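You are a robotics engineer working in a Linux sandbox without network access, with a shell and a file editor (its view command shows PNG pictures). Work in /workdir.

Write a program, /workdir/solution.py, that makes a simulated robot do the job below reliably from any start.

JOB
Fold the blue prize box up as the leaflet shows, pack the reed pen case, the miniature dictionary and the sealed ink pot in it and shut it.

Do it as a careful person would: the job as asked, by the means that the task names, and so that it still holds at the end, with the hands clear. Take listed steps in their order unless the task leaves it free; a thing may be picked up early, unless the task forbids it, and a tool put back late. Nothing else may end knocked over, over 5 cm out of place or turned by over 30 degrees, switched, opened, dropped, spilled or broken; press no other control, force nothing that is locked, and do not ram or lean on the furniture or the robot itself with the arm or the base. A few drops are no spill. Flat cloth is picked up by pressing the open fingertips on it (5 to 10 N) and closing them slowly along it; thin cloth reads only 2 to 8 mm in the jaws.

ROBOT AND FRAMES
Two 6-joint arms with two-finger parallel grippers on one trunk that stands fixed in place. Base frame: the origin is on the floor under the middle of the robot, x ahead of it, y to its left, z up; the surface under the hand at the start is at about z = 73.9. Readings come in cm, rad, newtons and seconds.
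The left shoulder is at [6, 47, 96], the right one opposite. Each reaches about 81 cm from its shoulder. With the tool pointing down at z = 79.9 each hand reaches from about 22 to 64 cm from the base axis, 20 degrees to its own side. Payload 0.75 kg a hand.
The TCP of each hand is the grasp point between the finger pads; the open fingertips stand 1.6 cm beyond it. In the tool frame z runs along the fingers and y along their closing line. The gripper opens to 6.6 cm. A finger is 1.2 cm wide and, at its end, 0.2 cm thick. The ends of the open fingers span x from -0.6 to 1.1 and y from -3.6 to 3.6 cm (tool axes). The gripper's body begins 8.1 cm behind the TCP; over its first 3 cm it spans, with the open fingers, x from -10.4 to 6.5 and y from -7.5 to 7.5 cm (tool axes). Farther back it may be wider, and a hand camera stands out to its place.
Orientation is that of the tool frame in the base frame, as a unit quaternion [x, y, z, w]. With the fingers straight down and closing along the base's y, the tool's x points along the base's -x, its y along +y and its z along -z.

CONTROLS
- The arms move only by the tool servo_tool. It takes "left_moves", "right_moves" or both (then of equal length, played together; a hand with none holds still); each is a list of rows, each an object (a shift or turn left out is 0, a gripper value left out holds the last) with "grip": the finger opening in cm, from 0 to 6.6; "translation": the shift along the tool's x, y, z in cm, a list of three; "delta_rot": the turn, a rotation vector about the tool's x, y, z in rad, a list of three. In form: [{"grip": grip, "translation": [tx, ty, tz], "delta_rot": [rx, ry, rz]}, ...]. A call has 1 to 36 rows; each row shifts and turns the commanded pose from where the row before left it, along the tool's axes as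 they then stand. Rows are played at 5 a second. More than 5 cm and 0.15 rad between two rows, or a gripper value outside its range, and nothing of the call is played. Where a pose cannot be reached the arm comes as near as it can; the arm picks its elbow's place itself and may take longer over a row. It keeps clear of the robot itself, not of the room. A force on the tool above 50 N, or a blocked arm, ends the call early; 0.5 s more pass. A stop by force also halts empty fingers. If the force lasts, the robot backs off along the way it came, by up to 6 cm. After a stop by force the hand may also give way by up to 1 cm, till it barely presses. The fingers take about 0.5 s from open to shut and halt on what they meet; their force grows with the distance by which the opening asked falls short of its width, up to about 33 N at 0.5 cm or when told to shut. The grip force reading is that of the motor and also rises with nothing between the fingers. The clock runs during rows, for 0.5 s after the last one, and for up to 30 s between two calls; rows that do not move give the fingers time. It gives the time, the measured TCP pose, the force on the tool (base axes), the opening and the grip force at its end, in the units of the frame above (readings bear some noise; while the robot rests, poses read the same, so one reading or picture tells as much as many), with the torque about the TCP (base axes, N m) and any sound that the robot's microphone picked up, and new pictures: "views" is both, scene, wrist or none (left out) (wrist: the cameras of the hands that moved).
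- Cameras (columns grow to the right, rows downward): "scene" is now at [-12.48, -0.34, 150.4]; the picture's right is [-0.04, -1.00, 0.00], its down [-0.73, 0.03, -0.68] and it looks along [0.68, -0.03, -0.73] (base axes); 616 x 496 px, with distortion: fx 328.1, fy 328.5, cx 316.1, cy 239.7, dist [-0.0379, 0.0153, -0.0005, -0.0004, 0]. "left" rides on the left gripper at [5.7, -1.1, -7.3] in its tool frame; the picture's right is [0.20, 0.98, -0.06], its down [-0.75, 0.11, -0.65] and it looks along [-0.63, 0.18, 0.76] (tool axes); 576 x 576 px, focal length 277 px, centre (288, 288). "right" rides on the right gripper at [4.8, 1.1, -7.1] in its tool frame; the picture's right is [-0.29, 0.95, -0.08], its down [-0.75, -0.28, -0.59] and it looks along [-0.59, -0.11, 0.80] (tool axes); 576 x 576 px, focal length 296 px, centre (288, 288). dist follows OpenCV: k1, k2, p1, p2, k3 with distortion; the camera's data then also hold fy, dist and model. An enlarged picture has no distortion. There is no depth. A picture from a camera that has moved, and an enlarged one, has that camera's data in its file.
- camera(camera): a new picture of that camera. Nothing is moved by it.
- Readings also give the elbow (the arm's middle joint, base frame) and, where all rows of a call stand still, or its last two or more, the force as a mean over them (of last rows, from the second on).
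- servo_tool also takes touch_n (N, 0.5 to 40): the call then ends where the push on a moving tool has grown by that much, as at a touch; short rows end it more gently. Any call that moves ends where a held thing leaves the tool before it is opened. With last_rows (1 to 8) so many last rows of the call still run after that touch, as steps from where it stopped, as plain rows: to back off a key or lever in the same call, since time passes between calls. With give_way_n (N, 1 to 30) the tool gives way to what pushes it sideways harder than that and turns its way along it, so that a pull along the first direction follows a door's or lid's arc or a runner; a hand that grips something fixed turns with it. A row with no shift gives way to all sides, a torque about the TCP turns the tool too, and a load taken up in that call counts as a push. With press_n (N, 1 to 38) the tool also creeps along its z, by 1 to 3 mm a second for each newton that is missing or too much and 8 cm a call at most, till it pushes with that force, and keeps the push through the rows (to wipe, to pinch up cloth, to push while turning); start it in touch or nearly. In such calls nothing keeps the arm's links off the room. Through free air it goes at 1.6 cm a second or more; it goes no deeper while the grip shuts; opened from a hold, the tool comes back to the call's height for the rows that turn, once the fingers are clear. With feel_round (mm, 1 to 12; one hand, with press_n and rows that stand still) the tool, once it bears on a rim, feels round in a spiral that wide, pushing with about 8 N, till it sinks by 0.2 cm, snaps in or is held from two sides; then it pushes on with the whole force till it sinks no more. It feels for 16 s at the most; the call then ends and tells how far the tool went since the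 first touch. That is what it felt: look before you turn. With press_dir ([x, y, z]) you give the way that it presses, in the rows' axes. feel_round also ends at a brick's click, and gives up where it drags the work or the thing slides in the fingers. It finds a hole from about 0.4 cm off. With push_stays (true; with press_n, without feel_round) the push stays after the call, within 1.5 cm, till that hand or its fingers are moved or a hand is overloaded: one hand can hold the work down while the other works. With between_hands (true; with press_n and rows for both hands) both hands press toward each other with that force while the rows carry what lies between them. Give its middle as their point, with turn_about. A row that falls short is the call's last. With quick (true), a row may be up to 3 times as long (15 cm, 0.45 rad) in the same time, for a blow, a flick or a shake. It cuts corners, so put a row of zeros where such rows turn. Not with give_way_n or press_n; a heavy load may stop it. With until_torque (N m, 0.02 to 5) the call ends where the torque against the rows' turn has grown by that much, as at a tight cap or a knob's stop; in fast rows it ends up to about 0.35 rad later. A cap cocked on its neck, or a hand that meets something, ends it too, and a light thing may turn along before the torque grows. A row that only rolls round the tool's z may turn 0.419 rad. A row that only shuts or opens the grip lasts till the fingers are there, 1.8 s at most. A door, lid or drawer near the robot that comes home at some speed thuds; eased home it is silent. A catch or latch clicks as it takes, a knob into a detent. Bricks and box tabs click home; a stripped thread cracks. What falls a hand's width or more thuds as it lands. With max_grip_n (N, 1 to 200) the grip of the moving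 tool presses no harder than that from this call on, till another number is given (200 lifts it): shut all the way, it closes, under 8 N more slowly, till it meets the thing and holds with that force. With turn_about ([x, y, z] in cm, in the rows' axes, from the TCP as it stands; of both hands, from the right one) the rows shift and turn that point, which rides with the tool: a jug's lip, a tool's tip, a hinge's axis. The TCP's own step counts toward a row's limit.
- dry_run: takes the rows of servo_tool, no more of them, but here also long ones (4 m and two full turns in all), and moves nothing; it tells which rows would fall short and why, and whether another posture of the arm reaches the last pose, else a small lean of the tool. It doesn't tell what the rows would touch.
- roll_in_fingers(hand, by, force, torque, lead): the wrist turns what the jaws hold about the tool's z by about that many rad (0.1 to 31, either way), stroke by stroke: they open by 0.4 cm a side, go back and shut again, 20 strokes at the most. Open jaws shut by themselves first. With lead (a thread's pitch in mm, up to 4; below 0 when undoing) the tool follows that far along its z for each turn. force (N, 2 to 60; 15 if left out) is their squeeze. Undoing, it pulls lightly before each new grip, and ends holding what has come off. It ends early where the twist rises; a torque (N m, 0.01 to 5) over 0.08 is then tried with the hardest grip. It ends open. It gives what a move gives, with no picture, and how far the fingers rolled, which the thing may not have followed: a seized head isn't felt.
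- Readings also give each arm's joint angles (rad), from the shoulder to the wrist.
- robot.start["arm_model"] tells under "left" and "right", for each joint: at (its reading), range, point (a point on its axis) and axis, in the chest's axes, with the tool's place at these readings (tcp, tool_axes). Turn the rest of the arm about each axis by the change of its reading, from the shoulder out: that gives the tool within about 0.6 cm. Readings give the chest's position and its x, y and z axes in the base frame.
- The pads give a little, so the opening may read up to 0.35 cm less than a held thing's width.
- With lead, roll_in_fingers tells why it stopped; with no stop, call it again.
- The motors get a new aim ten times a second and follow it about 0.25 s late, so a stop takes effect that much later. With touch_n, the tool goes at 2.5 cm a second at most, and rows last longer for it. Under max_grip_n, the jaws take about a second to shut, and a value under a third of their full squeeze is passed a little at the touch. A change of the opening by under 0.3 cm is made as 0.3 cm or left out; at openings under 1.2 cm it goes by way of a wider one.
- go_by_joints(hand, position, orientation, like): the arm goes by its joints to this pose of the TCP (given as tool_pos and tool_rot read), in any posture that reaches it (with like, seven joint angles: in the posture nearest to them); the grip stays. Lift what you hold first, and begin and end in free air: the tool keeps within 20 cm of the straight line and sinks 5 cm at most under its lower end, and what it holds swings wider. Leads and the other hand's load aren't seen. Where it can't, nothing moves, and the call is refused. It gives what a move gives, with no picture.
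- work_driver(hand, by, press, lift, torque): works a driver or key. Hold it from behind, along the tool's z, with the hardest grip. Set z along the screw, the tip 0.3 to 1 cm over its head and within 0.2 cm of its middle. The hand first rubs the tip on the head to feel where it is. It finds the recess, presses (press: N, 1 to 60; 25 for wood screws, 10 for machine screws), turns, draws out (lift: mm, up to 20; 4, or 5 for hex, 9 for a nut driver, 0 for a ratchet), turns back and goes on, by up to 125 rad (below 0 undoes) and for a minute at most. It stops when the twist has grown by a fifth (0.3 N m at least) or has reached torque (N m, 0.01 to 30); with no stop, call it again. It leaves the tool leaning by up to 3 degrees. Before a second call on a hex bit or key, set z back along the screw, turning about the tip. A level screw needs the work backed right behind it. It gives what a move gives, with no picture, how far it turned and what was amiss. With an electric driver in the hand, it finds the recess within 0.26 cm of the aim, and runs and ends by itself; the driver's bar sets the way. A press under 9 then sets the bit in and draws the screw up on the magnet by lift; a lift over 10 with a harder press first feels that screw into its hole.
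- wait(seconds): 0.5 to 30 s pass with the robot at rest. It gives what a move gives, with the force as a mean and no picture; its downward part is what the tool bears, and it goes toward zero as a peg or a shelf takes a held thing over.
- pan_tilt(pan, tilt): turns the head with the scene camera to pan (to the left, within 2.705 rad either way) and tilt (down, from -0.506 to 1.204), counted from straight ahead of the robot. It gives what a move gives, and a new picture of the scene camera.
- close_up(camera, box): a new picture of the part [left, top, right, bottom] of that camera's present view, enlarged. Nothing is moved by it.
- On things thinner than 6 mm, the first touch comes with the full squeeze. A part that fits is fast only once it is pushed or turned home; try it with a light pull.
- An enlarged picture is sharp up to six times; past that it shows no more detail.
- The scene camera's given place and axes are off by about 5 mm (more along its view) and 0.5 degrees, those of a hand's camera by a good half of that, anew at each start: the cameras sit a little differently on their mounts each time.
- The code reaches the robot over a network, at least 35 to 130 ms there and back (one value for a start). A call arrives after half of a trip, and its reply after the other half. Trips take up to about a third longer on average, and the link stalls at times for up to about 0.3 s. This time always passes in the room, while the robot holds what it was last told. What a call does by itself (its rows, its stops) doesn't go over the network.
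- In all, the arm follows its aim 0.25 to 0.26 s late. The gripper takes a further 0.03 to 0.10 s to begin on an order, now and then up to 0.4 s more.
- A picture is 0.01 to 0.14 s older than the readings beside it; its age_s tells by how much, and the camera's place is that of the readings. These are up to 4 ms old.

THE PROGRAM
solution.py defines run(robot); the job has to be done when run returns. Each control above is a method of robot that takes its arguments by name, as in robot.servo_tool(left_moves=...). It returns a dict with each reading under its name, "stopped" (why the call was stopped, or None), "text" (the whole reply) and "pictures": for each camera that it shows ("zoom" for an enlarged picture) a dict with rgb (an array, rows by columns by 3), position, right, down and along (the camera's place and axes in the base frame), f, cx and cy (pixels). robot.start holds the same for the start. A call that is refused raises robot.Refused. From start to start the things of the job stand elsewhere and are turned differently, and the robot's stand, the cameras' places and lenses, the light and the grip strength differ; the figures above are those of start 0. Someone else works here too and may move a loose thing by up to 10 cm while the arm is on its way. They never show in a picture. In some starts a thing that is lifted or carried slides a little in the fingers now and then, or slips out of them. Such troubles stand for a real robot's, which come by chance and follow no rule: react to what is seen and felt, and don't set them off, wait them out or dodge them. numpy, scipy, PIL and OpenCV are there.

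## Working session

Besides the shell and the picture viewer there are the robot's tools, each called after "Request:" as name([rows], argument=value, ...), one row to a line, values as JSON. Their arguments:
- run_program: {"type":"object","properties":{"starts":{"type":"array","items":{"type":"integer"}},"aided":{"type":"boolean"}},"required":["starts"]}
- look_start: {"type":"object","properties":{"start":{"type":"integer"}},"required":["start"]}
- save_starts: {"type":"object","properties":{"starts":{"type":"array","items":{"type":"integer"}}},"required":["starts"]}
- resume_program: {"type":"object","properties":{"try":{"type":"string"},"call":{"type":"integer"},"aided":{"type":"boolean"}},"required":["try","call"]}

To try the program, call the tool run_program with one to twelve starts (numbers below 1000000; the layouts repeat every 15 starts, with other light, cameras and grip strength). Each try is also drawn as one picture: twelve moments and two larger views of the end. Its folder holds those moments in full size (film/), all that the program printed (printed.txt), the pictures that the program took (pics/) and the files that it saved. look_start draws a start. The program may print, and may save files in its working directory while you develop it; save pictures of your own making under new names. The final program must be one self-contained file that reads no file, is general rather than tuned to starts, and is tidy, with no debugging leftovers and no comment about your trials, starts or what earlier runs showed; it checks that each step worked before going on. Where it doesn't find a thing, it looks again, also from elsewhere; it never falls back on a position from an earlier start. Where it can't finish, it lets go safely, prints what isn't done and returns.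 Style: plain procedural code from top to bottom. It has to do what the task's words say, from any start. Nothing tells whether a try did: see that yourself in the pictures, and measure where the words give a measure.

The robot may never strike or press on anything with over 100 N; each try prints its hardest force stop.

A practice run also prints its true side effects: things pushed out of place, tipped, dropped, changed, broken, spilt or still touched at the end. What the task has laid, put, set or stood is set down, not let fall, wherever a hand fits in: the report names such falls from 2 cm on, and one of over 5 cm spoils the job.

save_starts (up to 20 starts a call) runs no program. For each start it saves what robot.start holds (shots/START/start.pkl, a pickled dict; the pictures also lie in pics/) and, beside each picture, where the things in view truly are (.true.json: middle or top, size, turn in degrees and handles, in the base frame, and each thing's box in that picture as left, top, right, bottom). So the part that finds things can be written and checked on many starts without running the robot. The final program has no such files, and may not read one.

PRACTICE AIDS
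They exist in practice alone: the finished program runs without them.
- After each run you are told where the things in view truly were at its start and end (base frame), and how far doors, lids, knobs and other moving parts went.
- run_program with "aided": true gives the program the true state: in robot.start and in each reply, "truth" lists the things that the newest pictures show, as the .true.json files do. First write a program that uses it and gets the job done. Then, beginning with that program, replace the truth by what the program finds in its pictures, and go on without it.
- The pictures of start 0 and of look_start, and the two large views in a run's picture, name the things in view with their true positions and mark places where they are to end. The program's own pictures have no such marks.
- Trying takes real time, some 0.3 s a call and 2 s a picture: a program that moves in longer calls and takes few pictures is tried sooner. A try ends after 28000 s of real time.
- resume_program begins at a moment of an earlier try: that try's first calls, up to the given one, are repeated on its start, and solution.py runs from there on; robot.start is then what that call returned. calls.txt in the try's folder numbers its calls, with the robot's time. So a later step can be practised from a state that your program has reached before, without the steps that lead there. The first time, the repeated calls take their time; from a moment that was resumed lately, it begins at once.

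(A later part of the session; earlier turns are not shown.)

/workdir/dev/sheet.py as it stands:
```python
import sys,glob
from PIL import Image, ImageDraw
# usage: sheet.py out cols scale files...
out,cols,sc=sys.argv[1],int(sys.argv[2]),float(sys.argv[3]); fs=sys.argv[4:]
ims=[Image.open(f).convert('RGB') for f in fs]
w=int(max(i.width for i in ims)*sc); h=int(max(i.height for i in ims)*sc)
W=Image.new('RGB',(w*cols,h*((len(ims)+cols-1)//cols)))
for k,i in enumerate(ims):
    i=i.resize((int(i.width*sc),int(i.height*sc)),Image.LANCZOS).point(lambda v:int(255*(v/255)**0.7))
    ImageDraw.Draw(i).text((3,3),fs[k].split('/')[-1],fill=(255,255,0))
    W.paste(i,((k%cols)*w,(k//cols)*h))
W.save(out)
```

```bash
cd /workdir && cat dev/fold.py
```

```text
from calib import *
# ---------------------------------------------------------------- folding

OTHER = {'left': 'right', 'right': 'left'}
WORK = (40.5, -9)


def wait(seconds):
    S['reply'] = S['robot'].wait(seconds=seconds)


def raised(tip, height):
    return pose(tip[:3, :3], [*tip[:2, 3], max(tip[2, 3], S['box'][2, 3] + height)])


def leaned(h, tip, axis=None, margin=1.8):
    """The pose turned about the fingertips, as little as brings the wrist within easy reach."""
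    inward = unit((shoulder(h) - tip[:3, 3]) * [1, 1, 0])
    axis = np.cross(Z, inward) if axis is None else axis * np.sign(axis @ np.cross(Z, inward))
    for a in np.radians(np.arange(0, 40, 0.5)):
        turned = pose(rotm(a * axis) @ tip[:3, :3], tip[:3, 3])
        if spare(h, turned) >= margin:
            break
    return turned


def travel(goals, height=8, within=0.25):
    """Up, across and down to waypoints."""
    paths = {}
    for h, (goal, grip, _) in goals.items():
        start, end = raised(ARM[h]['goal'], height), raised(goal, height)
        a, b = (ik(h, reachable(h, tip) @ inv(TIP)) for tip in (start, end))
        way = [raised(fk(h, a + t * (b - a)) @ TIP, height) for t in np.linspace(0, 1, 5)]
        paths[h] = [way[0]] + [key(tip, grip) for tip in way[1:] + [goal]]
    return move(paths, step=3, turn=0.14, within=within)


def hold(h, u, v, R, force=18):
    spot = lambda z: S['box'] @ pose(R, (u, v, z))
    travel({h: key(spot(1.5), 0)}, within=0.4)
    move({h: [spot(0.6), key(spot(0.35), push=-force * Z)]}, step=0.3)


def shift_blank(target):
    spots = {'right': (0, -4), 'left': (0, 19)}
    tips = lambda B, z, force=0: {h: key(pose(aim(-60 * SIDE[h], 25, 0), apply(B, [*spots[h], z])), 0, -force * Z) for h in SIDE}
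    B = S['box']
    travel(tips(B, 1.5), within=0.4)
    keys = [tips(B, 0.6), tips(B, 0.35, 5)] + [tips(between(B, target, t), 0.35, 5) for t in np.linspace(0.2, 1, 5)] + [tips(target, 2)]
    move({h: [k[h] for k in keys] for h in SIDE}, step=0.6)


def crease_frame(name, along):
    """On a flat crease: x toward the panel's free edge, z up."""
    _, point, axis, _ = PANELS[name]
    axis = np.array([*axis, 0.])
    return S['box'] @ pose(np.stack([np.cross(Z, axis), -axis, Z], 1), np.array([*point, 0.]) + along * abs(axis))


def pad(C, R, x, z, width):
    """The pose that has the tip of the outer finger's pad at x, z of a crease's frame."""
    return pose(R, apply(C, [x, 0, z]) - np.sign(R[:, 1] @ C[:3, 0]) * R[:, 1] * width / 2)


def tilted(C, R, tilt):
    return rotm(np.radians(tilt) * C[:3, 1]) @ S['box'][:3, :3] @ R


def start_fold(h, name, along, upright, length, roll=32):
    """One fingertip presses on the card behind the crease, the other squeezes the edge, and the hand rolls."""
    C = crease_frame(name, along)

    def at(tilt, x, z, width):
        return pad(C, tilted(C, upright, tilt), x, z, -width)

    x, plumb = length + 0.5 - 6.6, upright
    for lean in sorted(range(-25, 26), key=abs):
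        upright = plumb @ ry(np.radians(lean))
        if min(spare(h, at(tilt, x, 0, 6)) for tilt in (4.5, -roll)) > 1.8:
            break
    C = C @ pose(None, 0.45 * abs(sin(lean)) * Z); print('   lean', lean)
    travel({h: key(at(4.5, x, 1.4, 6.6), 6.6)}, within=0.15)
    move({h: [at(4.5, x, 0.7, 6.6), key(at(4.5, x, 0.45, 6.6), push=-Z)] + [key(at(4.5, x + 0.3, 0.35, 5.6), 5.6, -Z)] * 3
         + [key(at(4.5 - 1.5 * k, x + 0.3, 0.25, 5.6), push=-24 * k * Z) for k in (0.25, 0.5, 0.75, 1)]}, step=0.3)
    move({h: [key(at(tilt, x + 0.45, 0.25, 5.3), 3, -24 * Z) for tilt in [3, 3, 3, 2, 1] + list(np.linspace(0, -roll, 14))]}, max_grip_n=12)
    print('   start', name, width_of(h)); tlook('rolled')
    width = width_of(h)
    move({h: [key(tip_of(h), width), key(tip_of(h), 6.6)]}, max_grip_n=200)
    move({h: [at(-roll / 2, x, 4, 6.6)]})


def push_over(h, name, along, upright, length, end):
    C = crease_frame(name, along)
    R = tilted(C, upright, 5)
    way = []
    for a in np.linspace(S['angles'].get(name, 0), end, 18):
        x, z = (length * cos(a), length * sin(a) - 1.3) if a < 90 else ((length - 1.3) * cos(a), (length - 1.3) * sin(a))
        way.append(pad(C, R, x + HALF * sin(a) - 0.2 * max(cos(a), 0), max(z - HALF * cos(a), 0.4), 6.6))
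    travel({h: key(pad(C, R, length + 0.7, 0.4, 6.6), 6.6)})
    move({h: way}, step=0.6, max_grip_n=200); rep(h)
    return way


def fold_side(name):
    way = push_over('right', name, -3.2, aim(90, 18, 180), 4.32, 151)
    insist('right', 16); rep('right')
    wait(7); tlook('held')
    move({'right': way[:6:-2]})


def fold_ear(h, name, angle=140):
    """Breaks the crease by the ear's low corner, then pinches the ear toward the side, which the other finger backs."""
    side, end = (1 if name.startswith('far') else -1), SIDE[h]

    def at(u, v, z, width, force=0):
        tip = S['box'] @ pose(aim(-90 * end, 25 + 7 * end, 180), (side * (u - width / 2), end * (6.33 + v), z))
        return key(tip, width, -end * force * S['box'][:3, 1])

    travel({h: at(11.2, 4, 1, 4.4)})
    move({h: [at(8.9 - 3.8 * sin(a), 4 * cos(a) + 0.5 * sin(a), 1.1, 3.8, 3 * sin(a)) for a in range(0, 111, 10)]}, step=0.7)
    move({h: [at(5.3, 3, 1.4, 4.3), at(6.5, 5, 1.5, 4.3), at(10, 5, 1.5, 4.3)]}, step=1.2)
    way = [at(10, 2.6, 1.5, 4.3), at(10, 0, 1.8, 5, 3)]
    for a in np.linspace(100, angle, 9):
        outer = np.interp(a, [100, 130], [9.9, 9.05])
        way.append(at(outer, 3.6 * cos(a), 0.015 * a + 0.4, outer - 8.65 + 3.6 * sin(a), 4))
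    move({h: way}, step=0.5)
    wait(7); tlook('held')
    move({h: way[::-1]}, step=0.8)


def wall_spot(front, top, inner, up=3.0):
    """A spot on the inner wall's outer face, as x, z of the front crease's frame."""
    p = apply(frames(dict(front=front, top=top, inner=inner))['inner'], [0, -11.64 - up, -HALF])
    return -6.65 - p[1], p[2]


def raise_front():
    C = crease_frame('front', 0)
    R = tilted(C, aim(0, 0, 0), 45)
    travel({'right': key(pad(C, R, 10, 0.7, 6.6), 6.6)}, within=0.15)
    way = [pad(C, R, 8.3, 0.65, 6.6)]
    for a in np.linspace(2, 92, 16):
        width = np.interp(a, [30, 80], [6.6, 3])
        way.append(key(pad(C, R, *wall_spot(a, 4 + 0.15 * a, 22 + 0.2 * a), width), width, 3 * apply(C, [-sin(1.5 * a), 0, cos(1.5 * a)]) - 3 * C[:3, 3]))
    move({'right': way}, step=0.6)
    wait(7); tlook('held')
    move({'right': way[:6:-2]})


def roll_front():
    C = crease_frame('front', 0)

    def at(slope):
        front, top = (np.interp(slope, [60, 87, 125, 166, 190, 238, 270], v) for v in ([38, 52, 70, 83, 86, 88, 90], [4, 10, 20, 33, 42, 50, 54]))
        x, z = wall_spot(front, top, slope - front - top, 3.1)
        x += np.interp(slope, [170, 230], [0.3, 0])
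        tilt = np.interp(slope, [180, 250], [24, 6])
        width = min((0.25 - x) / cos(tilt), 4.2) if slope > 190 else 4.2
        push = np.interp(slope, [87, 190, 240], [0, 4, 0]) * C[:3, :3] @ [-0.5 * max(sin(slope), 0), 0, cos(min(slope, 180))]
        return key(pad(C, tilted(C, aim(0, 0, 0), tilt), x, z, -width), width, push)

    travel({'right': at(60)}, height=11)
    move({'right': [at(a) for a in range(70, 181, 10)]}, step=0.6)
    move({'right': [at(a) for a in range(185, 261, 5)]}, step=0.3, max_grip_n=20); rep('right'); tlook('roll')
    z = apply(inv(C), tip_of('right')[:3, 3])[2]

    def pinch(tilt, grip):
        gape = (4.3 - z) * sin(max(-5.5 - tilt, 0))
        return key(pad(C, tilted(C, aim(0, 0, 0), tilt), -0.8, z - 0.017 * (6 - tilt), -0.95 - gape), grip + gape, -2 * Z)

    move({'right': [pinch(6, 0.7)] * 3}); rep('right'); tlook('squeezed')
    away('left'); ckpt('p')
    move({'right': [pinch(a, 0.7) for a in range(5, -13, -1)]}); rep('right'); tlook('rocked')
    move({'right': [pinch(-12, 3)] * 3 + [raised(pinch(-12, 3)[0], 8)]}, max_grip_n=200)


def wall_grip(grip, z=2.8, box=None):
    return key((S['box'] if box is None else box) @ pose(aim(0, 0, 0), (0, -6.32, z)), grip)


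def shift_tray(target):
    travel({'right': wall_grip(3.5)})
    move({'right': [wall_grip(0.6)] * 4}, max_grip_n=15)
    move({'right': [wall_grip(0.6, 2.8, target)] * 3 + [wall_grip(3.5, 2.8, target)] * 3}, step=0.8)
    move({'right': [wall_grip(3.5, 7, target)]}, max_grip_n=200)


def fold_rim(name, along, upright, end):
    way = push_over('left', name, along, upright, 3.5, end)
    insist('left', 12); rep('left')
    wait(7); tlook('held')
    move({'left': way[:6:-2]})


def lid_spot(back, lid, out=10.0):
    """A spot on the lid's outer face, as x, z of the back crease's frame."""
    p = apply(frames(dict(back=back, lid=lid))['lid'], [0, 10.95 + out, -HALF])
    return p[1] - 6.65, p[2]


def raise_back(target):
    """Tips the box by its front wall, so that a finger gets under the lid."""
    travel({'right': wall_grip(3.5)})
    move({'right': [wall_grip(0.5)] * 4}, max_grip_n=20)
    edge = pose(None, (0, -6.8, -HALF))
    move({'right': [wall_grip(0.5, 2.8, target), wall_grip(0.5, 2.8, target @ edge @ nudge([0, 0, 0, 0.16, 0, 0]) @ inv(edge))]}, step=0.8, turn=0.03)
    tlook('tipped'); S['box'] = target
    C = crease_frame('back', 0)
    R = tilted(C, aim(0, 0, 0), 45)
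    travel({'left': key(pad(C, R, 21, 4, 6.6), 6.6)}, height=11)
    move({'left': [pad(C, R, 18, 1, 6.6), pad(C, R, 14.6, 0.9, 6.6)]}, step=0.8)
    move({'right': [key(wall_grip(0.5)[0], push=-5 * Z)]}, turn=0.03); tlook('under')
    way = [pad(C, R, *lid_spot(a, 4 + 0.1 * a), 6.6) for a in np.linspace(8, 90, 14)]
    move({'left': way}, step=1); rep('left')
    wait(7); tlook('held')
    move({'left': way[:4:-1]})
    move({'right': [wall_grip(0.5)] * 3 + [wall_grip(3.5)] * 3 + [wall_grip(3.5, 7)]}, max_grip_n=200)
    move({'left': [way[5] @ pose(None, -7 * Z)]})


def shut_lid():
    C = crease_frame('back', 0)

    def side_grip(grip, back=0, force=0):
        return key(S['box'] @ pose(aim(90, 35, 0), (-8.7, -3, 3)) @ pose(None, -back * Z), grip, -force * Z)

    def at(back, lid, force=0):
        width = 0
        R = tilted(C, aim(0, 0, 0), np.interp(back + lid, [50, 150], [65, 30]))
        return key(pad(C, R, *lid_spot(back, lid), width), width, -force * Z)

    travel({'right': side_grip(2.5), 'left': key(pose(None, 7 * C[:3, 0]) @ at(40, 0)[0], 0)}, height=12)
    move({'right': [side_grip(0)] * 4 + [side_grip(0, 0, 8)]}, max_grip_n=15)
    move({'left': [at(42, 0), at(50, 3), at(60, 6), at(70, 10), at(80, 18), at(84, 28), at(84, 38), at(84, 48)]}, step=0.8); rep('left'); tlook('half')
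    move({'right': [side_grip(0)] * 3 + [side_grip(2.5)] * 3 + [side_grip(2.5, 8)]}, max_grip_n=200); tlook('let go')
    move({'left': [at(84, a) for a in (55, 62, 70)]}, step=0.5); rep('left'); tlook('wings')
    move({'left': [at(84, a) for a in (78, 86)]}, step=0.5); rep('left'); tlook('flap')
    move({'left': [at(87, 88), at(90, 90), at(90, 90, 4), at(90, 90, 8)]}, step=0.3); rep('left'); tlook('down')
    wait(8)
    move({'left': [at(90, 90, 4), at(90, 90), at(90, 60)]}, step=0.8); tlook('free')
```

```bash
cd /workdir && cat dev/see.py dev/calib.py
```

```text
from kin import *
# ---------------------------------------------------------------- pictures

def cam_pose(pic):
    R = np.stack([pic['right'], pic['down'], pic['along']], 1)
    return pose(Rot.from_matrix(R).as_matrix(), pic['position'])


def project(pic, Q):
    depth = np.maximum(Q[..., 2], 0.1)
    x, y = Q[..., 0] / depth, Q[..., 1] / depth
    if pic.get('dist') is not None:
        k1, k2, p1, p2, k3 = pic['dist']
        r = x * x + y * y
        g = 1 + r * (k1 + r * (k2 + r * k3))
        x, y = x * g + 2 * p1 * x * y + p2 * (r + 2 * x * x), y * g + p1 * (r + 2 * y * y) + 2 * p2 * x * y
    return np.stack([pic['cx'] + pic['f'] * x - .5, pic['cy'] + pic.get('fy', pic['f']) * y - .5], -1)


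def rays(pic, uv):
    """Rays of a picture without distortion, scaled to depth 1."""
    return np.concatenate([(uv + .5 - [pic['cx'], pic['cy']]) / pic['f'], np.ones_like(uv[..., :1])], -1)


def sample(image, uv):
    return cv2.remap(image, uv[..., 0].astype('f4'), uv[..., 1].astype('f4'), cv2.INTER_LINEAR,
                     borderMode=cv2.BORDER_REPLICATE)


def in_view(pic, uv, margin=3):
    return (uv > margin).all(-1) & (uv < np.array(pic['rgb'].shape[1::-1]) - 1 - margin).all(-1)


def edge_normals(pic, Q, along):
    uv = project(pic, Q)
    t = unit(project(pic, Q + 0.01 * along) - uv)
    return uv, np.stack([t[:, 1], -t[:, 0]], 1)


def pixel_slopes(pic, Q, normal):
    uv = project(pic, Q)
    return np.stack([((project(pic, Q + 1e-3 * e) - uv) * normal).sum(1) * 1e3 for e in np.eye(3)], 1)


def placed(planes, T):
    n = planes[..., :3] @ T[:3, :3].T
    return np.concatenate([n, (planes[..., 3] - n @ T[:3, 3])[..., None]], -1)


def cast(solids, ray):
    """First hit of rays from the origin on convex solids: depth, solid (-1 for none), plane."""
    solids = solids.astype('f4')
    slope = (solids[..., :3].reshape(-1, 3) @ ray.T.astype('f4')).reshape(*solids.shape[:2], -1) + 1e-9
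    t = -solids[..., 3:] / slope
    enter = np.where(slope < 0, t, -1e9)
    near = enter.max(1)
    near[(near > np.where(slope > 0, t, 1e9).min(1)) | (near < 0)] = 1e9
    first, k = near.argmin(0), np.arange(len(ray))
    depth = near[first, k]
    return depth, np.where(depth < 1e8, first, -1), enter[first, :, k].argmax(1)


def blue_ratio(rgb):
    return (rgb[..., 2] - rgb[..., 0]) / (rgb[..., 2] + rgb[..., 0] + 12)


def prepare(pic, card=None):
    """Adds how much each pixel looks like the blue card; card is the card's blue ratio in this camera."""
    pic['soft'] = cv2.GaussianBlur(pic['rgb'].astype('f4'), (0, 0), 0.7)
    ratio = blue_ratio(pic['soft'])
    if card is None:
        bluish = ratio[ratio > 0.12]
        card = np.percentile(bluish, 70) if len(bluish) > 100 else 0.35
    pic['card'] = card
    pic['blue'] = np.clip((ratio / card - 0.3) / 0.45, 0, 1)
    pic['linear'] = pic['soft'][..., 2] - 0.6 * pic['soft'][..., 0]
    return pic


def box_edges(pic, T, angles, hidden):
    """Cut edges that part blue from not blue, for a box at T in the camera's frame."""
    F = np.array([T @ f for f in frames(angles).values()])
    solids = np.array([placed(s, f) for s, f in zip(SOLIDS, F)] + list(hidden))
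    G = F[RIM_PANEL]
    Q = np.einsum('nij,nj->ni', G[:, :3, :3], RIM_POINT) + G[:, :3, 3]
    uv, normal = edge_normals(pic, Q, np.einsum('nij,nj->ni', G[:, :3, :3], RIM_ALONG))
    k = np.flatnonzero(in_view(pic, uv) & (Q[:, 2] > 2))
    k = k[cast(solids, Q[k] / Q[k, 2:])[0] > Q[k, 2] - 0.03]
    sides = []
    for s in (-1.2, 1.2):
        _, solid, plane = cast(solids, Q[k] / Q[k, 2:] + np.c_[s * normal[k] / pic['f'], np.zeros(len(k))])
        sides.append(np.where(solid >= len(NAMES), 9, (solid >= 0) & (plane < 2)))
    sign = sides[0] - sides[1]
    return k[abs(sign) == 1], sign[abs(sign) == 1]


def peak(strength, offsets):
    """Sub-pixel place and height of the highest point of each row."""
    k, i = np.clip(strength.argmax(1), 3, strength.shape[1] - 4), np.arange(len(strength))
    near = np.stack([strength[i, k + j] for j in range(-3, 4)], 1)
    w = np.maximum(near - 0.3 * near.max(1, keepdims=True), 1e-9)
    return offsets[k] + (offsets[1] - offsets[0]) * (w @ np.arange(-3, 4)) / w.sum(1), near.max(1)


def robust_step(J, e, scale, prior, pull):
    x = np.zeros(J.shape[1])
    for _ in range(8):
        w = 1 / (1 + ((e - J @ x) / scale) ** 2) / (3 * scale) ** 2
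        info = (J.T * w) @ J
        x = np.linalg.solve(info + prior, (J.T * w) @ e + prior @ pull)
    return x, info


def fit_box(pic, T, angles, loose, hinges=(), hidden=(), reaches=(12, 8, 5, 3, 2)):
    """Fits the box's pose in the camera (loose: its six spreads) and some crease angles to the card's edges."""
    angles = dict(angles)
    prior = np.diag(1 / np.r_[loose, [0.3] * len(hinges)] ** 2)
    total = np.zeros(len(prior))
    for reach in reaches:
        k, sign = box_edges(pic, T, angles, hidden)
        if len(k) < 8:
            return dict(T=T, angles=angles, count=0, share=0, info=0 * prior)
        F = frames(angles)
        G = np.array(list(F.values()))[RIM_PANEL[k]]
        P = np.einsum('nij,nj->ni', G[:, :3, :3], RIM_POINT[k]) + G[:, :3, 3]
        uv, normal = edge_normals(pic, apply(T, P), np.einsum('nij,nj->ni', G[:, :3, :3], RIM_ALONG[k]) @ T[:3, :3].T)
        normal *= sign[:, None]
        s = np.arange(-reach - 2.5, reach + 2.6, 0.5)
        line = uv[:, None] + s[:, None] * normal[:, None]
        blue, linear = sample(pic['blue'], line), sample(pic['linear'], line)
        s = s[2:-2]
        e, strength = peak((blue[:, :-4] - blue[:, 4:]) * (1 - 0.3 * (s / s[-1]) ** 2), s)
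        e = peak((linear[:, :-4] - linear[:, 4:]) * (abs(s - e[:, None]) < 2.6), s)[0]
        ok = strength > 0.35
        g = pixel_slopes(pic, apply(T, P), normal) @ T[:3, :3]
        J = [g, np.cross(P, g)]
        for h in hinges:
            axis, point = F[h][:3, :2] @ PANELS[h][2], apply(F[h], [*PANELS[h][1], 0])
            J.append((CARRIED[h][RIM_PANEL[k]] * (np.cross(axis, P - point) * g).sum(1))[:, None])
        J = np.hstack(J)
        x, info = robust_step(J[ok], e[ok], reach / 5, prior, -total)
        total += x
        T = T @ nudge(x)
        for h, a in zip(hinges, x[6:]):
            angles[h] = angles.get(h, 0) + np.degrees(a)
    good = ok & (abs(e - J @ x) < 1.2)
    return dict(T=T, angles=angles, count=good.sum(), share=good.mean(), info=info, k=k, good=good, e=e - J @ x, g=g, ok=ok)


def finger_rims(width):
    """Points and directions along the outline of both fingers as the hand's camera sees them, in the tool frame."""
    P, D = [], []
    y = width / 2 + 0.015
    for s in (-1, 1):
        for d in np.linspace(0.3, 3.8, 14):
            for start, way in (([-0.175, s * y, 1.78], [-0.353, s * 0.096, -1]), ([0.79, s * (y + 0.26), 1.78], [0.207, s * 0.422, -1])):
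                P.append(np.array(start) + d * np.array(way))
                D.append(way)
        P += [[x, s * y, 1.78] for x in np.linspace(-0.02, 0.64, 8)]
        D += [X] * 8
    return np.array(P), np.array(D)


def fit_fingers(pics, M, width):
    """The tool's true pose in its camera (M as given), from the open fingers in some pictures."""
    P, D = finger_rims(width)
    pic = pics[0]
    uv, normal = edge_normals(pic, apply(M, P), D @ M[:3, :3].T)
    a = np.arange(-0.9, 0.91, 0.06)
    grid = np.stack(np.meshgrid(a, a, a[::2]), -1).reshape(-1, 1, 3)
    uv = project(pic, apply(M, P) + grid)
    score = sum(np.minimum(np.linalg.norm(sample(p['soft'], uv + 2 * normal) - sample(p['soft'], uv - 2 * normal), axis=-1), 50).sum(1)
                for p in pics[:3])
    total = np.r_[grid[score.argmax(), 0] @ M[:3, :3], 0, 0, 0]
    prior = np.diag(1 / np.array([0.3] * 3 + [0.005] * 3) ** 2)
    for reach in (4, 2, 2):
        N = M @ nudge(total)
        uv, normal = edge_normals(pic, apply(N, P), D @ N[:3, :3].T)
        s = np.arange(-reach - 2.5, reach + 2.6, 0.5)
        lines = [sample(p['soft'], uv[:, None] + s[:, None] * normal[:, None]) for p in pics]
        e = peak(sum(np.linalg.norm(v[:, 4:] - v[:, :-4], axis=-1) for v in lines), s[2:-2])[0]
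        g = pixel_slopes(pic, apply(N, P), normal) @ N[:3, :3]
        x, info = robust_step(np.c_[g, np.cross(P, g)], e, reach / 5, prior, -total)
        total += x
    return M @ nudge(total), info + prior


def hull(points):
    """Planes of a solid given as two rings of four corners."""
    p = np.array(points, float)
    planes = []
    for a, b, c in ((0, 1, 2), (4, 5, 6), (0, 1, 5), (1, 2, 6), (2, 3, 7), (3, 0, 4)):
        n = unit(np.cross(p[b] - p[a], p[c] - p[a]))
        n *= np.sign(n @ (p[a] - p.mean(0)))
        planes.append(np.r_[n, -(p @ n).max()])
    return np.array(planes + planes[-1:] * 4)


def ring(x0, x1, y0, y1, z):
    return [(x0, y0, z), (x1, y0, z), (x1, y1, z), (x0, y1, z)]


def finger_solids(width):
    y = width / 2
    return [hull(ring(-0.4, 1.0, s * (y - 0.2), s * (y + 0.45), 2) + ring(-2.9, 3.3, s * (y + 0.3), s * (y + 3.3), -5.5)) for s in (-1, 1)]


from ctl import *
# ---------------------------------------------------------------- finding the blank, and the hands' true places

def scene_picture(points, margin=6):
    """An enlarged picture of the scene camera that holds these points."""
    uv = project(S['lens'], apply(inv(S['scene'] @ cam_pose(S['lens'])), points))
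    middle, half = (uv.min(0) + uv.max(0)) / 2, np.maximum(np.ptp(uv, axis=0) / 2 + margin, [45, 36])
    box = np.clip(np.r_[middle - half, middle + half], 0, [616, 496] * 2)
    pic = S['robot'].close_up(camera='scene', box=[int(v) for v in box])['pictures']['zoom']
    pic['pose'] = S['scene'] @ cam_pose(pic)
    return prepare(pic, S['card'].get('scene'))


def hand_picture(h):
    pic = S['robot'].camera(camera=h)['pictures'][h]
    pic['pose'] = tip_of(h) @ inv(TIP) @ ARM[h]['mount']
    return prepare(pic, S['card'].get(h))


def arm_solids(h, tool=None, width=None):
    """Rough solids round the fingers, the gripper's body, both its cameras and the arm."""
    tool = tip_of(h) @ inv(TIP) if tool is None else tool
    parts = finger_solids(width_of(h) if width is None else width)
    for x0, x1, y0, y1, z0, z1 in HAND_BLOCKS:
        parts.append(hull(ring(x0, x1, y0, y1, z0) + ring(x0, x1, y0, y1, z1)))
    parts = [placed(p, tool) for p in parts]
    points = chain(h, ik(h, tool))[2]
    for a, b, r in ((points[4], points[2], 4), (points[2], points[1], 6)):
        R = rotm(unit(np.cross(Z, b - a)) * np.arccos(unit(b - a)[2]))
        parts.append(placed(hull(ring(-r, r, -r, r, -3) + ring(-r, r, -r, r, np.linalg.norm(b - a))), pose(R, a)))
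    return parts


HAND_BLOCKS = ((-2.9, 3.3, -3.4, 3.4, -4.5, -8.1), (-3.3, 3.3, -7.6, 7.6, -8, -11), (3, 7.5, -3.2, 3.2, -6.4, -9.6),
               (-13.5, -3, -3.2, 3.2, -8.5, -14.5), (-3.3, 3.3, -3.3, 3.3, -11, -22))


def hiding(pic, own=None):
    view = inv(pic['pose'])
    return [placed(p, view) for h in SIDE for p in arm_solids(h)[:2 if h == own else None]]


def top_view(pic, image, z, xs, ys):
    P = np.stack([*np.meshgrid(xs, ys, indexing='ij'), np.full((len(xs), len(ys)), z)], -1)
    uv = project(pic, apply(inv(pic['pose']), P))
    return sample(image, uv), in_view(pic, uv, 0)


def corners(B, angles):
    F = frames(angles)
    return np.concatenate([apply(B @ F[n], np.c_[PANELS[n][3], np.zeros(len(PANELS[n][3]))]) for n in NAMES])


def find_blank(z):
    """The flat blank's pose as the scene camera has it, with the fit behind it."""
    xs, ys = np.arange(10, 80, 0.4), np.arange(-60, 55, 0.4)
    pic = scene_picture([[x, y, z] for x in (22, 72) for y in (-50, 45)])
    blue, seen = top_view(pic, pic['blue'], z, xs, ys)
    blue = ((blue - 0.5) * seen).astype('f4')
    best = (-np.inf, None)
    for yaw in np.radians(np.arange(-180, 180, 3)):
        shape = np.zeros((161, 161), 'u1')
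        for name in NAMES:
            cv2.fillPoly(shape, [np.round((np.array(PANELS[name][3]) @ rz(yaw)[:2, :2].T)[:, ::-1] / 0.4 + 80).astype('i4')], 1)
        score = cv2.filter2D(blue, -1, 2. * shape - cv2.dilate(shape, np.ones((13, 13), 'u1')), borderType=cv2.BORDER_CONSTANT)
        i, j = np.unravel_index(score.argmax(), score.shape)
        if score[i, j] > best[0]:
            best = (score[i, j], pose(rz(yaw), [xs[i], ys[j], z]))
    pic = scene_picture(corners(best[1], {}))
    fit = fit_box(pic, inv(pic['pose']) @ best[1], {}, [2, 2, 2, 0.01, 0.01, 0.1], hidden=hiding(pic), reaches=(20, 12, 8, 5, 3, 2, 2))
    return pic, fit


def rest_pose(h):
    return pose(aim(-25 * SIDE[h], 0), [32, 36 * SIDE[h], 98])


def solve_arms():
    """Fits both arms' errors, their cameras' mounts and the blank's pose to the views taken."""
    spread = np.r_[np.radians([1.6, 0.8, 1, 4, 2.2, 2, 0.03, 0.2, 0.4, 0.3]), [0.3] * 3, [0.005] * 3]
    first = S['box']

    def unpack(x):
        return first @ pose(rz(0.03 * x[3]), 1.5 * x[:3]), {h: x[4 + 16 * i:20 + 16 * i] * spread for i, h in enumerate(SIDE)}

    def misfit(x):
        B, values = unpack(x)
        out = [x[:14], x[20:30]]
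        for h, v in values.items():
            out.append(ARM[h]['mount_weight'] @ v[10:])
            for reply, seen, weight in ARM[h]['views']:
                camera = true_tool(reply, h, v[:10]) @ inv(nudge(v[10:])) @ ARM[h]['mount']
                out.append(weight @ gap(inv(camera @ seen) @ B, np.eye(4)))
        return np.concatenate(out)

    result = least_squares(misfit, np.zeros(36), loss='soft_l1', f_scale=3, max_nfev=25, ftol=1e-3)
    S['box'], values = unpack(result.x)
    for h, v in values.items():
        ARM[h].update(errors=v[:10], mount=inv(nudge(v[10:])) @ ARM[h]['mount'])
        ARM[h]['goal'] = fk(h, ARM[h]['q'] + joint_errors(h, ARM[h]['q'], v[:10])) @ TIP
    return np.sqrt(np.mean(result.fun ** 2))


def view_weight(fit):
    """Square root of a fit's information, with some doubt added about where the camera stood."""
    C = inv(fit['T'])
    lever = np.eye(6)
    lever[:3, 3:] = np.cross(np.eye(3), C[:3, 3])
    doubt = np.linalg.inv(fit['info'] + 1e-3 * np.eye(6)) + lever @ np.diag([0.04] * 3 + [0.0015] * 3) ** 2 @ lever.T
    return np.linalg.cholesky(np.linalg.inv(doubt)).T


def calibrate():
    move({h: [key(rest_pose(h), 6.6)] for h in SIDE}, step=3.5, within=9)
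    pic, fit = find_blank(74.1)
    S['card']['scene'] = pic['card']
    B = pic['pose'] @ fit['T']
    S['box'] = B = pose(rz(np.radians(yaw_of(B))), B[:3, 3])
    for h, s in SIDE.items():
        pics = []
        for heading, lean, roll, back, height in ((50, 5, 0, 4, 20), (5, 25, 40, 5, 14), (20, 20, -30, 8, 17), (60, 20, -55, 6, 13),
                                                  (100, 35, -30, 12, 10), (95, 20, 50, 6, 16)):
            R = aim(-s * heading, lean, -s * -roll)
            ahead = unit((R @ ARM[h]['mount'][:3, 2]) * [1, 1, 0])
            move({h: [reachable(h, pose(R, apply(B, [0, 4, height]) - back * ahead), 1.5)] * 2}, step=3.5, within=9)
            view = hand_picture(h)
            seen = fit_box(view, inv(view['pose']) @ B, {}, [5] * 3 + [0.1] * 3, hidden=hiding(view, h), reaches=(60, 40, 25, 15, 8, 5, 3, 2))
            pics.append(view)
            if seen['count'] > 50 and seen['share'] > 0.5:
                ARM[h]['views'].append(({k: v for k, v in S['reply'].items() if k.startswith(h)}, seen['T'], view_weight(seen)))
        S['card'][h] = np.median([p['card'] for p in pics])
        M, info = fit_fingers(pics, inv(ARM[h]['mount']), width_of(h))
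        ARM[h].update(mount=inv(M), mount_weight=np.linalg.cholesky(info).T)
        move({h: [rest_pose(h)]}, step=3.5, within=9)
    print('calibration misfit', solve_arms())
    pic, fit = find_blank(S['box'][2, 3])
    S['scene'] = S['box'] @ inv(fit['T']) @ inv(cam_pose(pic))
```

```bash
cd /workdir && cat dev/dbg.py dev/mk.py dev/fake.py dev/e8.py dev/e10.py dev/e11.py dev/e12.py; cat runs/040_start0/printed.txt | tail -40; ls runs/040_start0
```

```text
from calib import *
def draw(pic,T,ang={},fit=None,sc=1):
    im=cv2.resize(pic['rgb'],None,fx=sc,fy=sc,interpolation=cv2.INTER_CUBIC); F=frames(ang)
    if fit is None or 'k' not in fit:
      for n,q in PANELS.items():
        Q=apply(T@F[n],np.c_[q[3],np.zeros(len(q[3]))])
        if (Q[:,2]>1).all(): cv2.polylines(im,[((project(pic,Q)+.5)*sc*16-8).astype('i4')],True,(255,255,0),1,cv2.LINE_AA,4)
    else:
      for k,g in zip(fit['k'],fit['good']):
        p=project(pic,apply(T@F[NAMES[RIM_PANEL[k]]],RIM_POINT[k]))
        cv2.circle(im,tuple(((p+.5)*sc).astype(int)),1,(0,255,0) if g else (255,0,0),-1)
    return im
import pickle,base64,time
from PIL import Image
np.set_printoptions(precision=2,suppress=True,linewidth=200)
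TN={'':'floor','inner wall':'inner','wall top':'top','front wall':'front','back wall':'back','lid':'lid','lid flap':'flap','left side':'near','right side':'far','left front ear':'near_fe','right front ear':'far_fe','left back ear':'near_be','right back ear':'far_be','left lid wing':'near_wing','right lid wing':'far_wing'}
class Spy:
    def __init__(s,r): s.r=r; s.n=0; s.truth={}; s.fresh={}; s.start=r.start; s.Refused=r.Refused; s.note(r.start)
    def note(s,o):
        if o.get('truth') and o.get('pictures'):
            s.fresh={TN.get(t['name'].replace('blue prize box','').strip(),t['name']):t for t in o['truth']}; s.truth.update(s.fresh)
    def __getattr__(s,n):
        f=getattr(s.r,n)
        def g(**k):
            s.n+=1; o=f(**k); s.note(o)
            if n not in('close_up','camera','dry_run'):
                for l in o['text'].split('\n'):
                    if l.strip() and not l.startswith(('time_s','left_','right_','chest','head pan')) and 'joints allow' not in l and 'stops so far' not in l: print('   [%d %.0fs]'%(s.n,o['time_s']),l[:200])
            return o
        return g
def ckpt(tag):
    pickle.dump(({k:v for k,v in S.items() if k not in('robot','check')},ARM,S['robot'].n),open('ck_%s.pkl'%tag,'wb')); print('CKPT',tag,S['robot'].n,'t',S['reply']['time_s'])
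def restore(robot,blob):
    s,a,n=pickle.loads(base64.b64decode(blob)); S.update(s); ARM.update(a); S['robot']=Spy(robot); S['robot'].n=n; S['strict']=1
    for h in SIDE: ARM[h].setdefault('push',np.zeros(3))
def tang(): return ' '.join('%s=%.0f'%(k,t['now']) for k,t in sorted(S['robot'].fresh.items()) if abs(t.get('now',0))>0.6)
def snap(tag,pts=None):
    pic=scene_picture(corners(S['box'],{}) if pts is None else pts); Image.fromarray(pic['rgb']).save('s_%03d_%s.png'%(S['robot'].n,tag)); f=S['robot'].fresh.get('floor',{})
    print(tag,'t',S['reply']['time_s'],tang(),f.get('centre'),f.get('yaw'),f.get('tilt'))
def rep(h,tag=''):
    B=inv(S['box']); print('  ',tag,h,'goal',(B@ARM[h]['goal'])[:3,3],'at',(B@tip_of(h))[:3,3],'F',S['reply'][h+'_wrist_force'],'w',width_of(h))
def hsnap(h,tag,box=None):
    r=S['robot']
    pic=r.camera(camera=h)['pictures'][h] if box is None else r.close_up(camera=h,box=box)['pictures']['zoom']
    Image.fromarray(pic['rgb']).save('s_%03d_%s.png'%(r.n,tag)); f=r.fresh.get('floor',{})
    print(tag,'t',S['reply']['time_s'],tang(),f.get('centre'),f.get('yaw'),f.get('tilt'))
def hbox(h,p,r=80):
    pic=S['robot'].r.start['pictures'].get(h) or S['hl'][h]
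    uv=project(pic,apply(inv(tip_of(h)@inv(TIP)@ARM[h]['mount']),p))
    uv=np.clip(uv,r,576-r); return [int(v) for v in np.r_[uv-r,uv+r]]
def edge_pts(p,step=1.0):
    p=np.array(p,float); out=[]
    for a,b in [(i,(i+1)%4) for i in range(4)]+[(4+i,4+(i+1)%4) for i in range(4)]+[(i,i+4) for i in range(4)]:
        out+=list(np.linspace(p[a],p[b],int(np.linalg.norm(p[a]-p[b])/step)+2))
    return np.array(out)
BLK=[ring(*b[:4],b[4])+ring(*b[:4],b[5]) for b in HAND_BLOCKS]
BODYP=np.concatenate([edge_pts(b) for b in BLK]); BODYS=[hull(b) for b in BLK]
FING=[ring(-0.2,.8,0,s*.26,1.78)+ring(-2.8,2.4,s*.6,s*3.3,-5.5) for s in (-1,1)]; FINGP=[edge_pts(f) for f in FING]; FINGS=[hull(f) for f in FING]
def hand_geo(T,w):
    return apply(T,np.concatenate([BODYP,FINGP[0]-[0,w/2,0],FINGP[1]+[0,w/2,0]])), placed(np.array(BODYS+[placed(FINGS[0],pose(None,(0,-w/2,0))),placed(FINGS[1],pose(None,(0,w/2,0)))]),T)
def sdist(P,solids): return (solids[...,:3]@P.T+solids[...,3:]).max(1).min()
_command_for,_send=command_for,send; PEND={h:[] for h in SIDE}
def command_for(h,goal,grip,push):
    PEND[h].append((goal,grip)); return _command_for(h,goal,grip,push)
def send(commands,**o):
    check(commands); ok=_send(commands,**o)
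    if not ok and S.get('strict'): raise SystemExit
    return ok
def check(commands):
    n=max(map(len,commands.values())); m={}
    def low(k,v): m[k]=min(m.get(k,99),v)
    for i in list(range(n))[::-2]:
        G={}
        for h in SIDE:
            tip,w=PEND[h][i] if h in commands else (ARM[h]['goal'],ARM[h]['grip'])
            G[h]=hand_geo(reachable(h,tip)@inv(TIP),w)
            if h in commands:
                T=commands[h][i][0]; q=ik(h,T); P=hand_geo(T,w)[0]
                low(h+' slab',np.maximum(P[:,0]-17.8,P[:,2]-83.5).min()-1); low(h+' q5',np.degrees(q[4])-10); low(h+' lim',np.degrees(np.minimum(q-LOW,HIGH-q)[[0,3,4,5]].min())-4)
                if 'box' in S:
                    low(h+' low',G[h][0][:len(BODYP),2].min()-S['box'][2,3]-1.5); low(h+' far',63.5-G[h][0][:,0].max())
                    low(h+' reach',spare(h,tip)+3*(tip[2,3]>S['box'][2,3]+6))
        low('hands',min(sdist(G['left'][0],G['right'][1]),sdist(G['right'][0],G['left'][1]))-1)
    for h in SIDE: PEND[h].clear()
    bad={k:round(float(v),1) for k,v in m.items() if v<-.05}
    old=S.get('bad',{}); S['bad']=bad
    if any(v<old.get(k,.3)-.3 for k,v in bad.items()): print('   CHECK',S['robot'].n+1,bad)
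def true_box():
    r=S['robot']; f=r.truth['floor']; ys=[f['yaw']]
    for k,off in(('back',0),('front',180),('near',90),('far',-90)):
        if k in r.fresh: a=r.fresh[k]['axis']; ys.append((np.degrees(np.arctan2(a[1],a[0]))-off+180)%360-180)
    return pose(rz(np.radians(np.mean(ys))),f['centre'])
def record(pic,tag):
    r=S['robot']; Image.fromarray(pic['rgb']).save('s_%03d_%s.png'%(r.n,tag))
    pickle.dump(dict(pic={k:v for k,v in pic.items() if k not in('rgb','soft','blue','linear')},S={k:({a:b for a,b in v.items() if a!='pictures'} if k=='reply' else v) for k,v in S.items() if k not in('robot','check')},ARM={h:{k:v for k,v in ARM[h].items() if k!='views'} for h in SIDE},fresh=r.fresh,truth=r.truth),open('s_%03d_%s.pkl'%(r.n,tag),'wb'))
def tlook(tag):
    pic=scene_picture(corners(S['box'],S['angles']),10); r=S['robot']
    if 'toff' not in S: S['toff']=S['box']@inv(true_box())
    S['box']=S['toff']@true_box(); S['angles']={k:t['now'] for k,t in r.truth.items() if 'now' in t}; record(pic,tag); f=r.truth['floor']
    old=S.get('shown',{}); ch={k:v for k,v in S['angles'].items() if abs(v-old.get(k,0))>1.5}; S['shown']={**old,**ch}
    print('%s #%d t%.0f'%(tag,r.n,S['reply']['time_s']),' '.join('%s=%.0f'%kv for kv in sorted(ch.items())),f['centre'],f['yaw'],f['tilt'] or '')
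def away(h): travel({h:key(S['box']@pose(aim(-90*SIDE[h],15,180),(-3,4+22*SIDE[h],10)))},within=9)
import sys,base64,re,os
# mk.py exp.py [ckpt.pkl]
os.chdir('/workdir/dev')
parts=[f for f in ['model.py','kin.py','see.py','ctl.py','calib.py','things.py','fold.py','steps.py'] if os.path.exists(f)]
if sys.argv[1]!='final': parts+=['dbg.py',sys.argv[1]]
s=''.join(open(f).read() for f in parts)
s=re.sub(r'(?m)^from (model|kin|see|ctl|calib|things|fold|steps|dbg) import \*\n','',s)
if len(sys.argv)>2: s+='\nBLOB=%r\n'%base64.b64encode(open('/workdir/'+sys.argv[2],'rb').read())
compile(s,'s','exec'); open('../solution.py','w').write(s)
# dry run of solution.py against an ideal kinematic robot (no physics): shows CHECK/BEYOND prints
import sys,runpy,os,numpy as np,pickle
os.makedirs('/tmp/fake',exist_ok=True); os.chdir('/tmp/fake')
g={}; exec(compile(open('/workdir/solution.py').read(),'solution.py','exec'),g)
class Fake:
    class Refused(Exception): pass
    start=pickle.load(open('/workdir/shots/6/start.pkl','rb')); t=0
    def out(s):
        o=dict(stopped=None,text='',time_s=s.t,pictures={})
        for h,k in g['SIDE'].items():
            a=g['ARM'][h]; q=a['q']; T=g['fk'](h,q); q=q*[-k,1,1,-k,1,-k]
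            o.update({h+'_joint angles':list(np.insert(q,2,0)),h+'_tool_pos':list(T[:3,3]),h+'_tool_rot':list(g['Rot'].from_matrix(T[:3,:3]).as_quat()),h+'_width':max(a['grip'],s.w.get(h,0)),h+'_wrist_force':[0,0,0],h+'_grasp_force':0})
        return o
    w={}
    def servo_tool(s,**k):
        for h in g['SIDE']:
            if h+'_moves' in k and 'max_grip_n' in k: s.w[h]=4.4*(k['max_grip_n']<6)
        s.t+=.6+.2*max(len(v) for n,v in k.items() if n.endswith('moves')); return s.out()
    def wait(s,seconds): s.t+=seconds; return s.out()
for n in ('tlook','snap','hsnap','ckpt'): g[n]=lambda *a,**k:print('--',a[0] if a else '',g['S']['robot'].n)
g['rep']=lambda *a:0
g['run'](Fake())
def away(h): travel({h:key(S['box']@pose(aim(-90*SIDE[h],15,180),(-3,4+22*SIDE[h],10)))},within=9)
def run(robot):
    restore(robot,BLOB)
    W=pose(None,(*WORK,S['box'][2,3])); shift_blank(W); S['box']=W; away('left'); tlook('moved')
    for name in ('far','near'):
        start_fold('right',name,-4,aim(90,0,0),4.32); S['angles'][name]=19; tlook('free')
    away('right'); hold('left',0,4.8,aim(-80,28,180),22); tlook('hold'); ckpt('a')
    for name in ('near','far'):
        fold_side(name); S['angles'][name]=78; tlook('free')
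    away('right'); tlook('sides'); ckpt('b')
    for name in ('near_fe','far_fe'):
        fold_ear('right',name,152); tlook('free')
    away('right'); hold('left',0,17,aim(-80,28,180),22); tlook('hold')
    for name in ('near_be','far_be'):
        fold_ear('right',name,152); tlook('free')
    away('right'); away('left'); tlook('ears'); ckpt('c')
def run(robot):
    restore(robot,BLOB)
    roll_front(); tlook('free'); away('right'); away('left'); tlook('front'); ckpt('f')
def run(robot):
    restore(robot,BLOB); roll_front(); away("right"); tlook("front"); ckpt("f")
    W=pose(None,(40,-9,S['box'][2,3])); shift_tray(W); S['box']=W; away('right'); tlook('moved')
    for name,along,up in (('flap',0,aim(0,0,0)),('far_wing',19,aim(-90,0,0)),('near_wing',19,aim(-90,0,0))):
        start_fold('left',name,along,up,3.5,roll=30); S['angles'][name]=19; tlook('free')
    away('left'); hold('right',0,11.4,aim(90,29,90),22); tlook('hold'); ckpt('g')
    for name,along,up,end in (('far_wing',19.5,aim(-90,18,180),152),('near_wing',19.5,aim(-90,18,180),152),('flap',0,aim(-90,15,-90),160)):
        fold_rim(name,along,up,end); tlook('free')
    away('right'); away('left'); tlook('rims'); ckpt('h')
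def run(robot):
    restore(robot,BLOB)
    for name,along,up,end in (('far_wing',19.5,aim(-90,18,180),156),('near_wing',19.5,aim(-90,18,180),156),('flap',0,aim(-90,15,-90),174)):
        fold_rim(name,along,up,end); tlook('free')
    away('right'); away('left'); tlook('rims'); ckpt('h')
    raise_back(pose(None,(40,-8,S['box'][2,3]))); away('right'); tlook('back'); ckpt('i')
    shut_lid(); away('left'); wait(10); tlook('end')
    left goal [ 2.98 19.5   1.32] at [ 3.83 19.36  2.35] F [5.1, -0.4, 8.5] w 6.59
    left goal [ 2.98 19.5   1.32] at [ 2.95 19.41  1.49] F [6.8, -6.8, 0.2] w 6.59
held #218 t476 far_wing=148 [41.0, -12.7, 74.0] -1.0 
free #220 t478 far_wing=85 [41.0, -12.7, 74.0] -1.0 
    left goal [-2.98 19.5   1.32] at [-3.07 19.2   1.62] F [-7.3, 5.0, 6.2] w 6.59
    left goal [-2.98 19.5   1.32] at [-2.99 19.38  1.43] F [-0.4, -4.2, 6.7] w 6.59
held #228 t497 near_wing=151 [41.1, -12.9, 74.0] -2.0 
free #230 t499 near_wing=90 [41.1, -12.9, 74.0] -2.0 
   CHECK 232 {'hands': -0.2}
    left goal [-0.   17.98  1.53] at [ 0.36 17.99  1.91] F [-2.6, 4.7, 6.1] w 6.59
    left goal [-0.   17.98  1.53] at [ 0.01 18.01  1.5 ] F [0.7, 2.9, 10.9] w 6.59
held #237 t518 flap=172 [41.0, -13.0, 74.0] -2.0 
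free #239 t520 flap=103 [41.0, -13.0, 74.0] -2.0 
rims #242 t527  [40.5, -13.5, 74.0] -2.0 
CKPT h 242 t 527.4
tipped #246 t537 inner=103 top=77 [39.1, -8.3, 75.4] -1.0 9
under #251 t547 lid=4 [39.2, -8.7, 74.0] -1.0 
    left goal [-0.02  2.43 16.41] at [ 0.02  2.84 16.23] F [-5.6, 7.6, 1.0] w 6.59
held #254 t561 lid=9 [39.2, -8.7, 74.0] -1.0 
back #259 t571 back=45 lid=0 [39.3, -8.7, 74.0] -2.0 
CKPT i 259 t 570.7
   CHECK 263 {'hands': -0.3}
    left goal [-0.    0.52 11.81] at [ 0.13  0.92 11.66] F [-5.9, 9.7, 1.2] w 0.0
half #265 t590 back=91 lid=38 near_be=90 [39.4, -8.7, 74.0] -2.0 
let go #267 t592 far_be=90 lid=36 [39.5, -9.2, 74.0] -2.0 
    left goal [-0.22 -1.33  8.79] at [-0.1  -1.07  8.84] F [-7.4, 10.0, 2.8] w 0.0
wings #269 t595 lid=60 [39.5, -9.3, 74.0] -2.0 
    left goal [-0.22 -2.13  6.16] at [-0.05 -1.98  6.08] F [-5.5, 6.8, 3.1] w 0.0
flap #271 t597 far_wing=87 lid=79 [39.6, -9.2, 74.0] -1.0 
    left goal [-0.33 -2.86  4.45] at [-0.24 -2.43  3.89] F [9.2, -11.6, 14.7] w 0.0
down #273 t600 lid=93 [39.5, -9.4, 74.0] -2.0 
free #276 t612 back=82 lid=66 [39.2, -10.2, 74.0] -1.0 
end #279 t626 back=52 lid=56 near_be=86 [39.6, -10.0, 74.0] -2.0 
calls.txt
ck_h.pkl
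ck_i.pkl
film
film.png
pics
printed.txt
s_218_held.pkl
s_218_held.png
s_220_free.pkl
s_220_free.png
s_228_held.pkl
s_228_held.png
s_230_free.pkl
s_230_free.png
s_237_held.pkl
s_237_held.png
s_239_free.pkl
s_239_free.png
s_242_rims.pkl
s_242_rims.png
s_246_tipped.pkl
s_246_tipped.png
s_251_under.pkl
s_251_under.png
s_254_held.pkl
s_254_held.png
s_259_back.pkl
s_259_back.png
s_265_half.pkl
s_265_half.png
s_267_let go.pkl
s_267_let go.png
s_269_wings.pkl
s_269_wings.png
s_271_flap.pkl
s_271_flap.png
s_273_down.pkl
s_273_down.png
s_276_free.pkl
s_276_free.png
s_279_end.pkl
s_279_end.png
solution.py
```

```bash
cd /workdir && python3 dev/sheet.py view/a.png 3 0.9 runs/040_start0/s_259_back.png runs/040_start0/s_269_wings.png runs/040_start0/s_271_flap.png runs/040_start0/s_273_down.png runs/040_start0/s_276_free.png runs/040_start0/s_279_end.png; ls view; python3 -c "
import json
d=json.load(open('shots/0/pics/000_scene.true.json')) if __import__('os').path.exists('shots/0/pics/000_scene.true.json') else None
print(json.dumps(d)[:6000])"
```

```text
a.png
b.png
t0left.png
t0right.png
t1left.png
t1right.png
t2left.png
t2right.png
t3left.png
t3right.png
u0.png
u1.png
u2.png
u3.png
u4.png
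u5.png
u6.png
u7.png
{"time_s": 0.0, "things": [{"name": "blue prize box", "centre": [42.5, -12.3, 74.0], "size": [17.3, 13.3, 0.3], "yaw": 2.0, "tilt": 0, "foot_top_z": [73.9, 74.2], "box": [325, 255, 380, 309]}, {"name": "reed pen case", "centre": [42.8, 24.4, 75.0], "size": [13.8, 2.8, 2.2], "yaw": -2.0, "tilt": 0, "foot_top_z": [73.9, 76.1], "box": [208, 260, 229, 305]}, {"name": "blue prize box inside", "top": [42.5, -12.2, 74.2], "size": [14.6, 9.6], "yaw": 2.0}, {"name": "miniature dictionary", "centre": [56.5, -37.8, 75.1], "size": [5.5, 8.4, 2.4], "yaw": -62.0, "tilt": 0, "foot_top_z": [73.9, 76.3], "box": [410, 225, 445, 253]}, {"name": "sealed ink pot", "centre": [36.2, -35.0, 75.5], "size": [4.1, 4.1, 3.3], "yaw": -133.0, "tilt": 0, "foot_top_z": [73.9, 77.2], "box": [427, 284, 448, 304]}, {"name": "blue prize box inner wall", "centre": [43.0, -26.1, 74.0], "handles": [[43.0, -27.4, 74.0]], "moves": "turns", "axis": [-1.0, -0.03, 0.0], "pivot": [42.9, -24.0, 74.0], "now": 0.0, "shut_open": [90.0, 0.0], "box": [385, 255, 413, 303]}, {"name": "blue prize box wall top", "centre": [42.9, -23.6, 74.0], "moves": "turns", "axis": [-1.0, -0.03, 0.0], "pivot": [42.9, -23.3, 74.0], "now": -0.0, "shut_open": [90.0, 0.0], "box": [383, 255, 399, 303]}, {"name": "blue prize box left front ear", "centre": [32.0, -21.7, 74.0], "handles": [[33.0, -23.8, 74.0]], "moves": "turns", "axis": [-1.0, -0.03, 0.0], "pivot": [31.9, -19.0, 74.0], "now": -0.0, "shut_open": [90.0, 0.0], "box": [379, 304, 403, 319]}, {"name": "blue prize box front wall", "centre": [42.8, -21.2, 74.0], "moves": "turns", "axis": [-1.0, -0.03, 0.0], "pivot": [42.7, -19.0, 74.0], "now": -0.0, "shut_open": [90.0, 0.0], "box": [368, 254, 397, 305]}, {"name": "blue prize box left lid wing", "centre": [32.1, 4.7,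 74.0], "handles": [[31.0, 5.7, 74.0]], "moves": "turns", "axis": [-0.03, 1.0, 0.0], "pivot": [33.7, 4.5, 74.0], "now": 0.0, "shut_open": [90.0, 0.0], "box": [270, 308, 312, 323]}, {"name": "blue prize box lid", "centre": [41.9, 4.8, 74.0], "moves": "turns", "axis": [1.0, 0.03, 0.0], "pivot": [42.1, -1.4, 74.0], "now": -0.0, "shut_open": [90.0, 0.0], "box": [266, 260, 314, 311]}, {"name": "blue prize box left back ear", "centre": [31.4, -3.9, 74.0], "handles": [[32.2, -2.1, 74.0]], "moves": "turns", "axis": [1.0, 0.03, 0.0], "pivot": [31.4, -6.4, 74.0], "now": 0.0, "shut_open": [90.0, 0.0], "box": [313, 309, 333, 323]}, {"name": "blue prize box back wall", "centre": [42.2, -3.5, 74.0], "moves": "turns", "axis": [1.0, 0.03, 0.0], "pivot": [42.3, -5.7, 74.0], "now": -0.0, "shut_open": [90.0, 0.0], "box": [309, 257, 330, 310]}, {"name": "blue prize box left side", "centre": [31.7, -12.7, 74.0], "moves": "turns", "axis": [-0.03, 1.0, 0.0], "pivot": [33.9, -12.6, 74.0], "now": 0.0, "shut_open": [90.0, 0.0], "box": [331, 305, 383, 323]}, {"name": "blue prize box lid flap", "centre": [41.7, 12.6, 74.0], "handles": [[41.6, 13.6, 74.0]], "moves": "turns", "axis": [1.0, 0.03, 0.0], "pivot": [41.7, 10.9, 74.0], "now": 0.0, "shut_open": [90.0, 0.0], "box": [254, 263, 269, 310]}, {"name": "blue prize box right front ear", "centre": [53.6, -21.0, 74.0], "handles": [[53.3, -23.1, 74.0]], "moves": "turns", "axis": [-1.0, -0.03, 0.0], "pivot": [53.6, -18.3, 74.0], "now": -0.0, "shut_open": [90.0, 0.0], "box": [365, 245, 385, 255]}]}
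```

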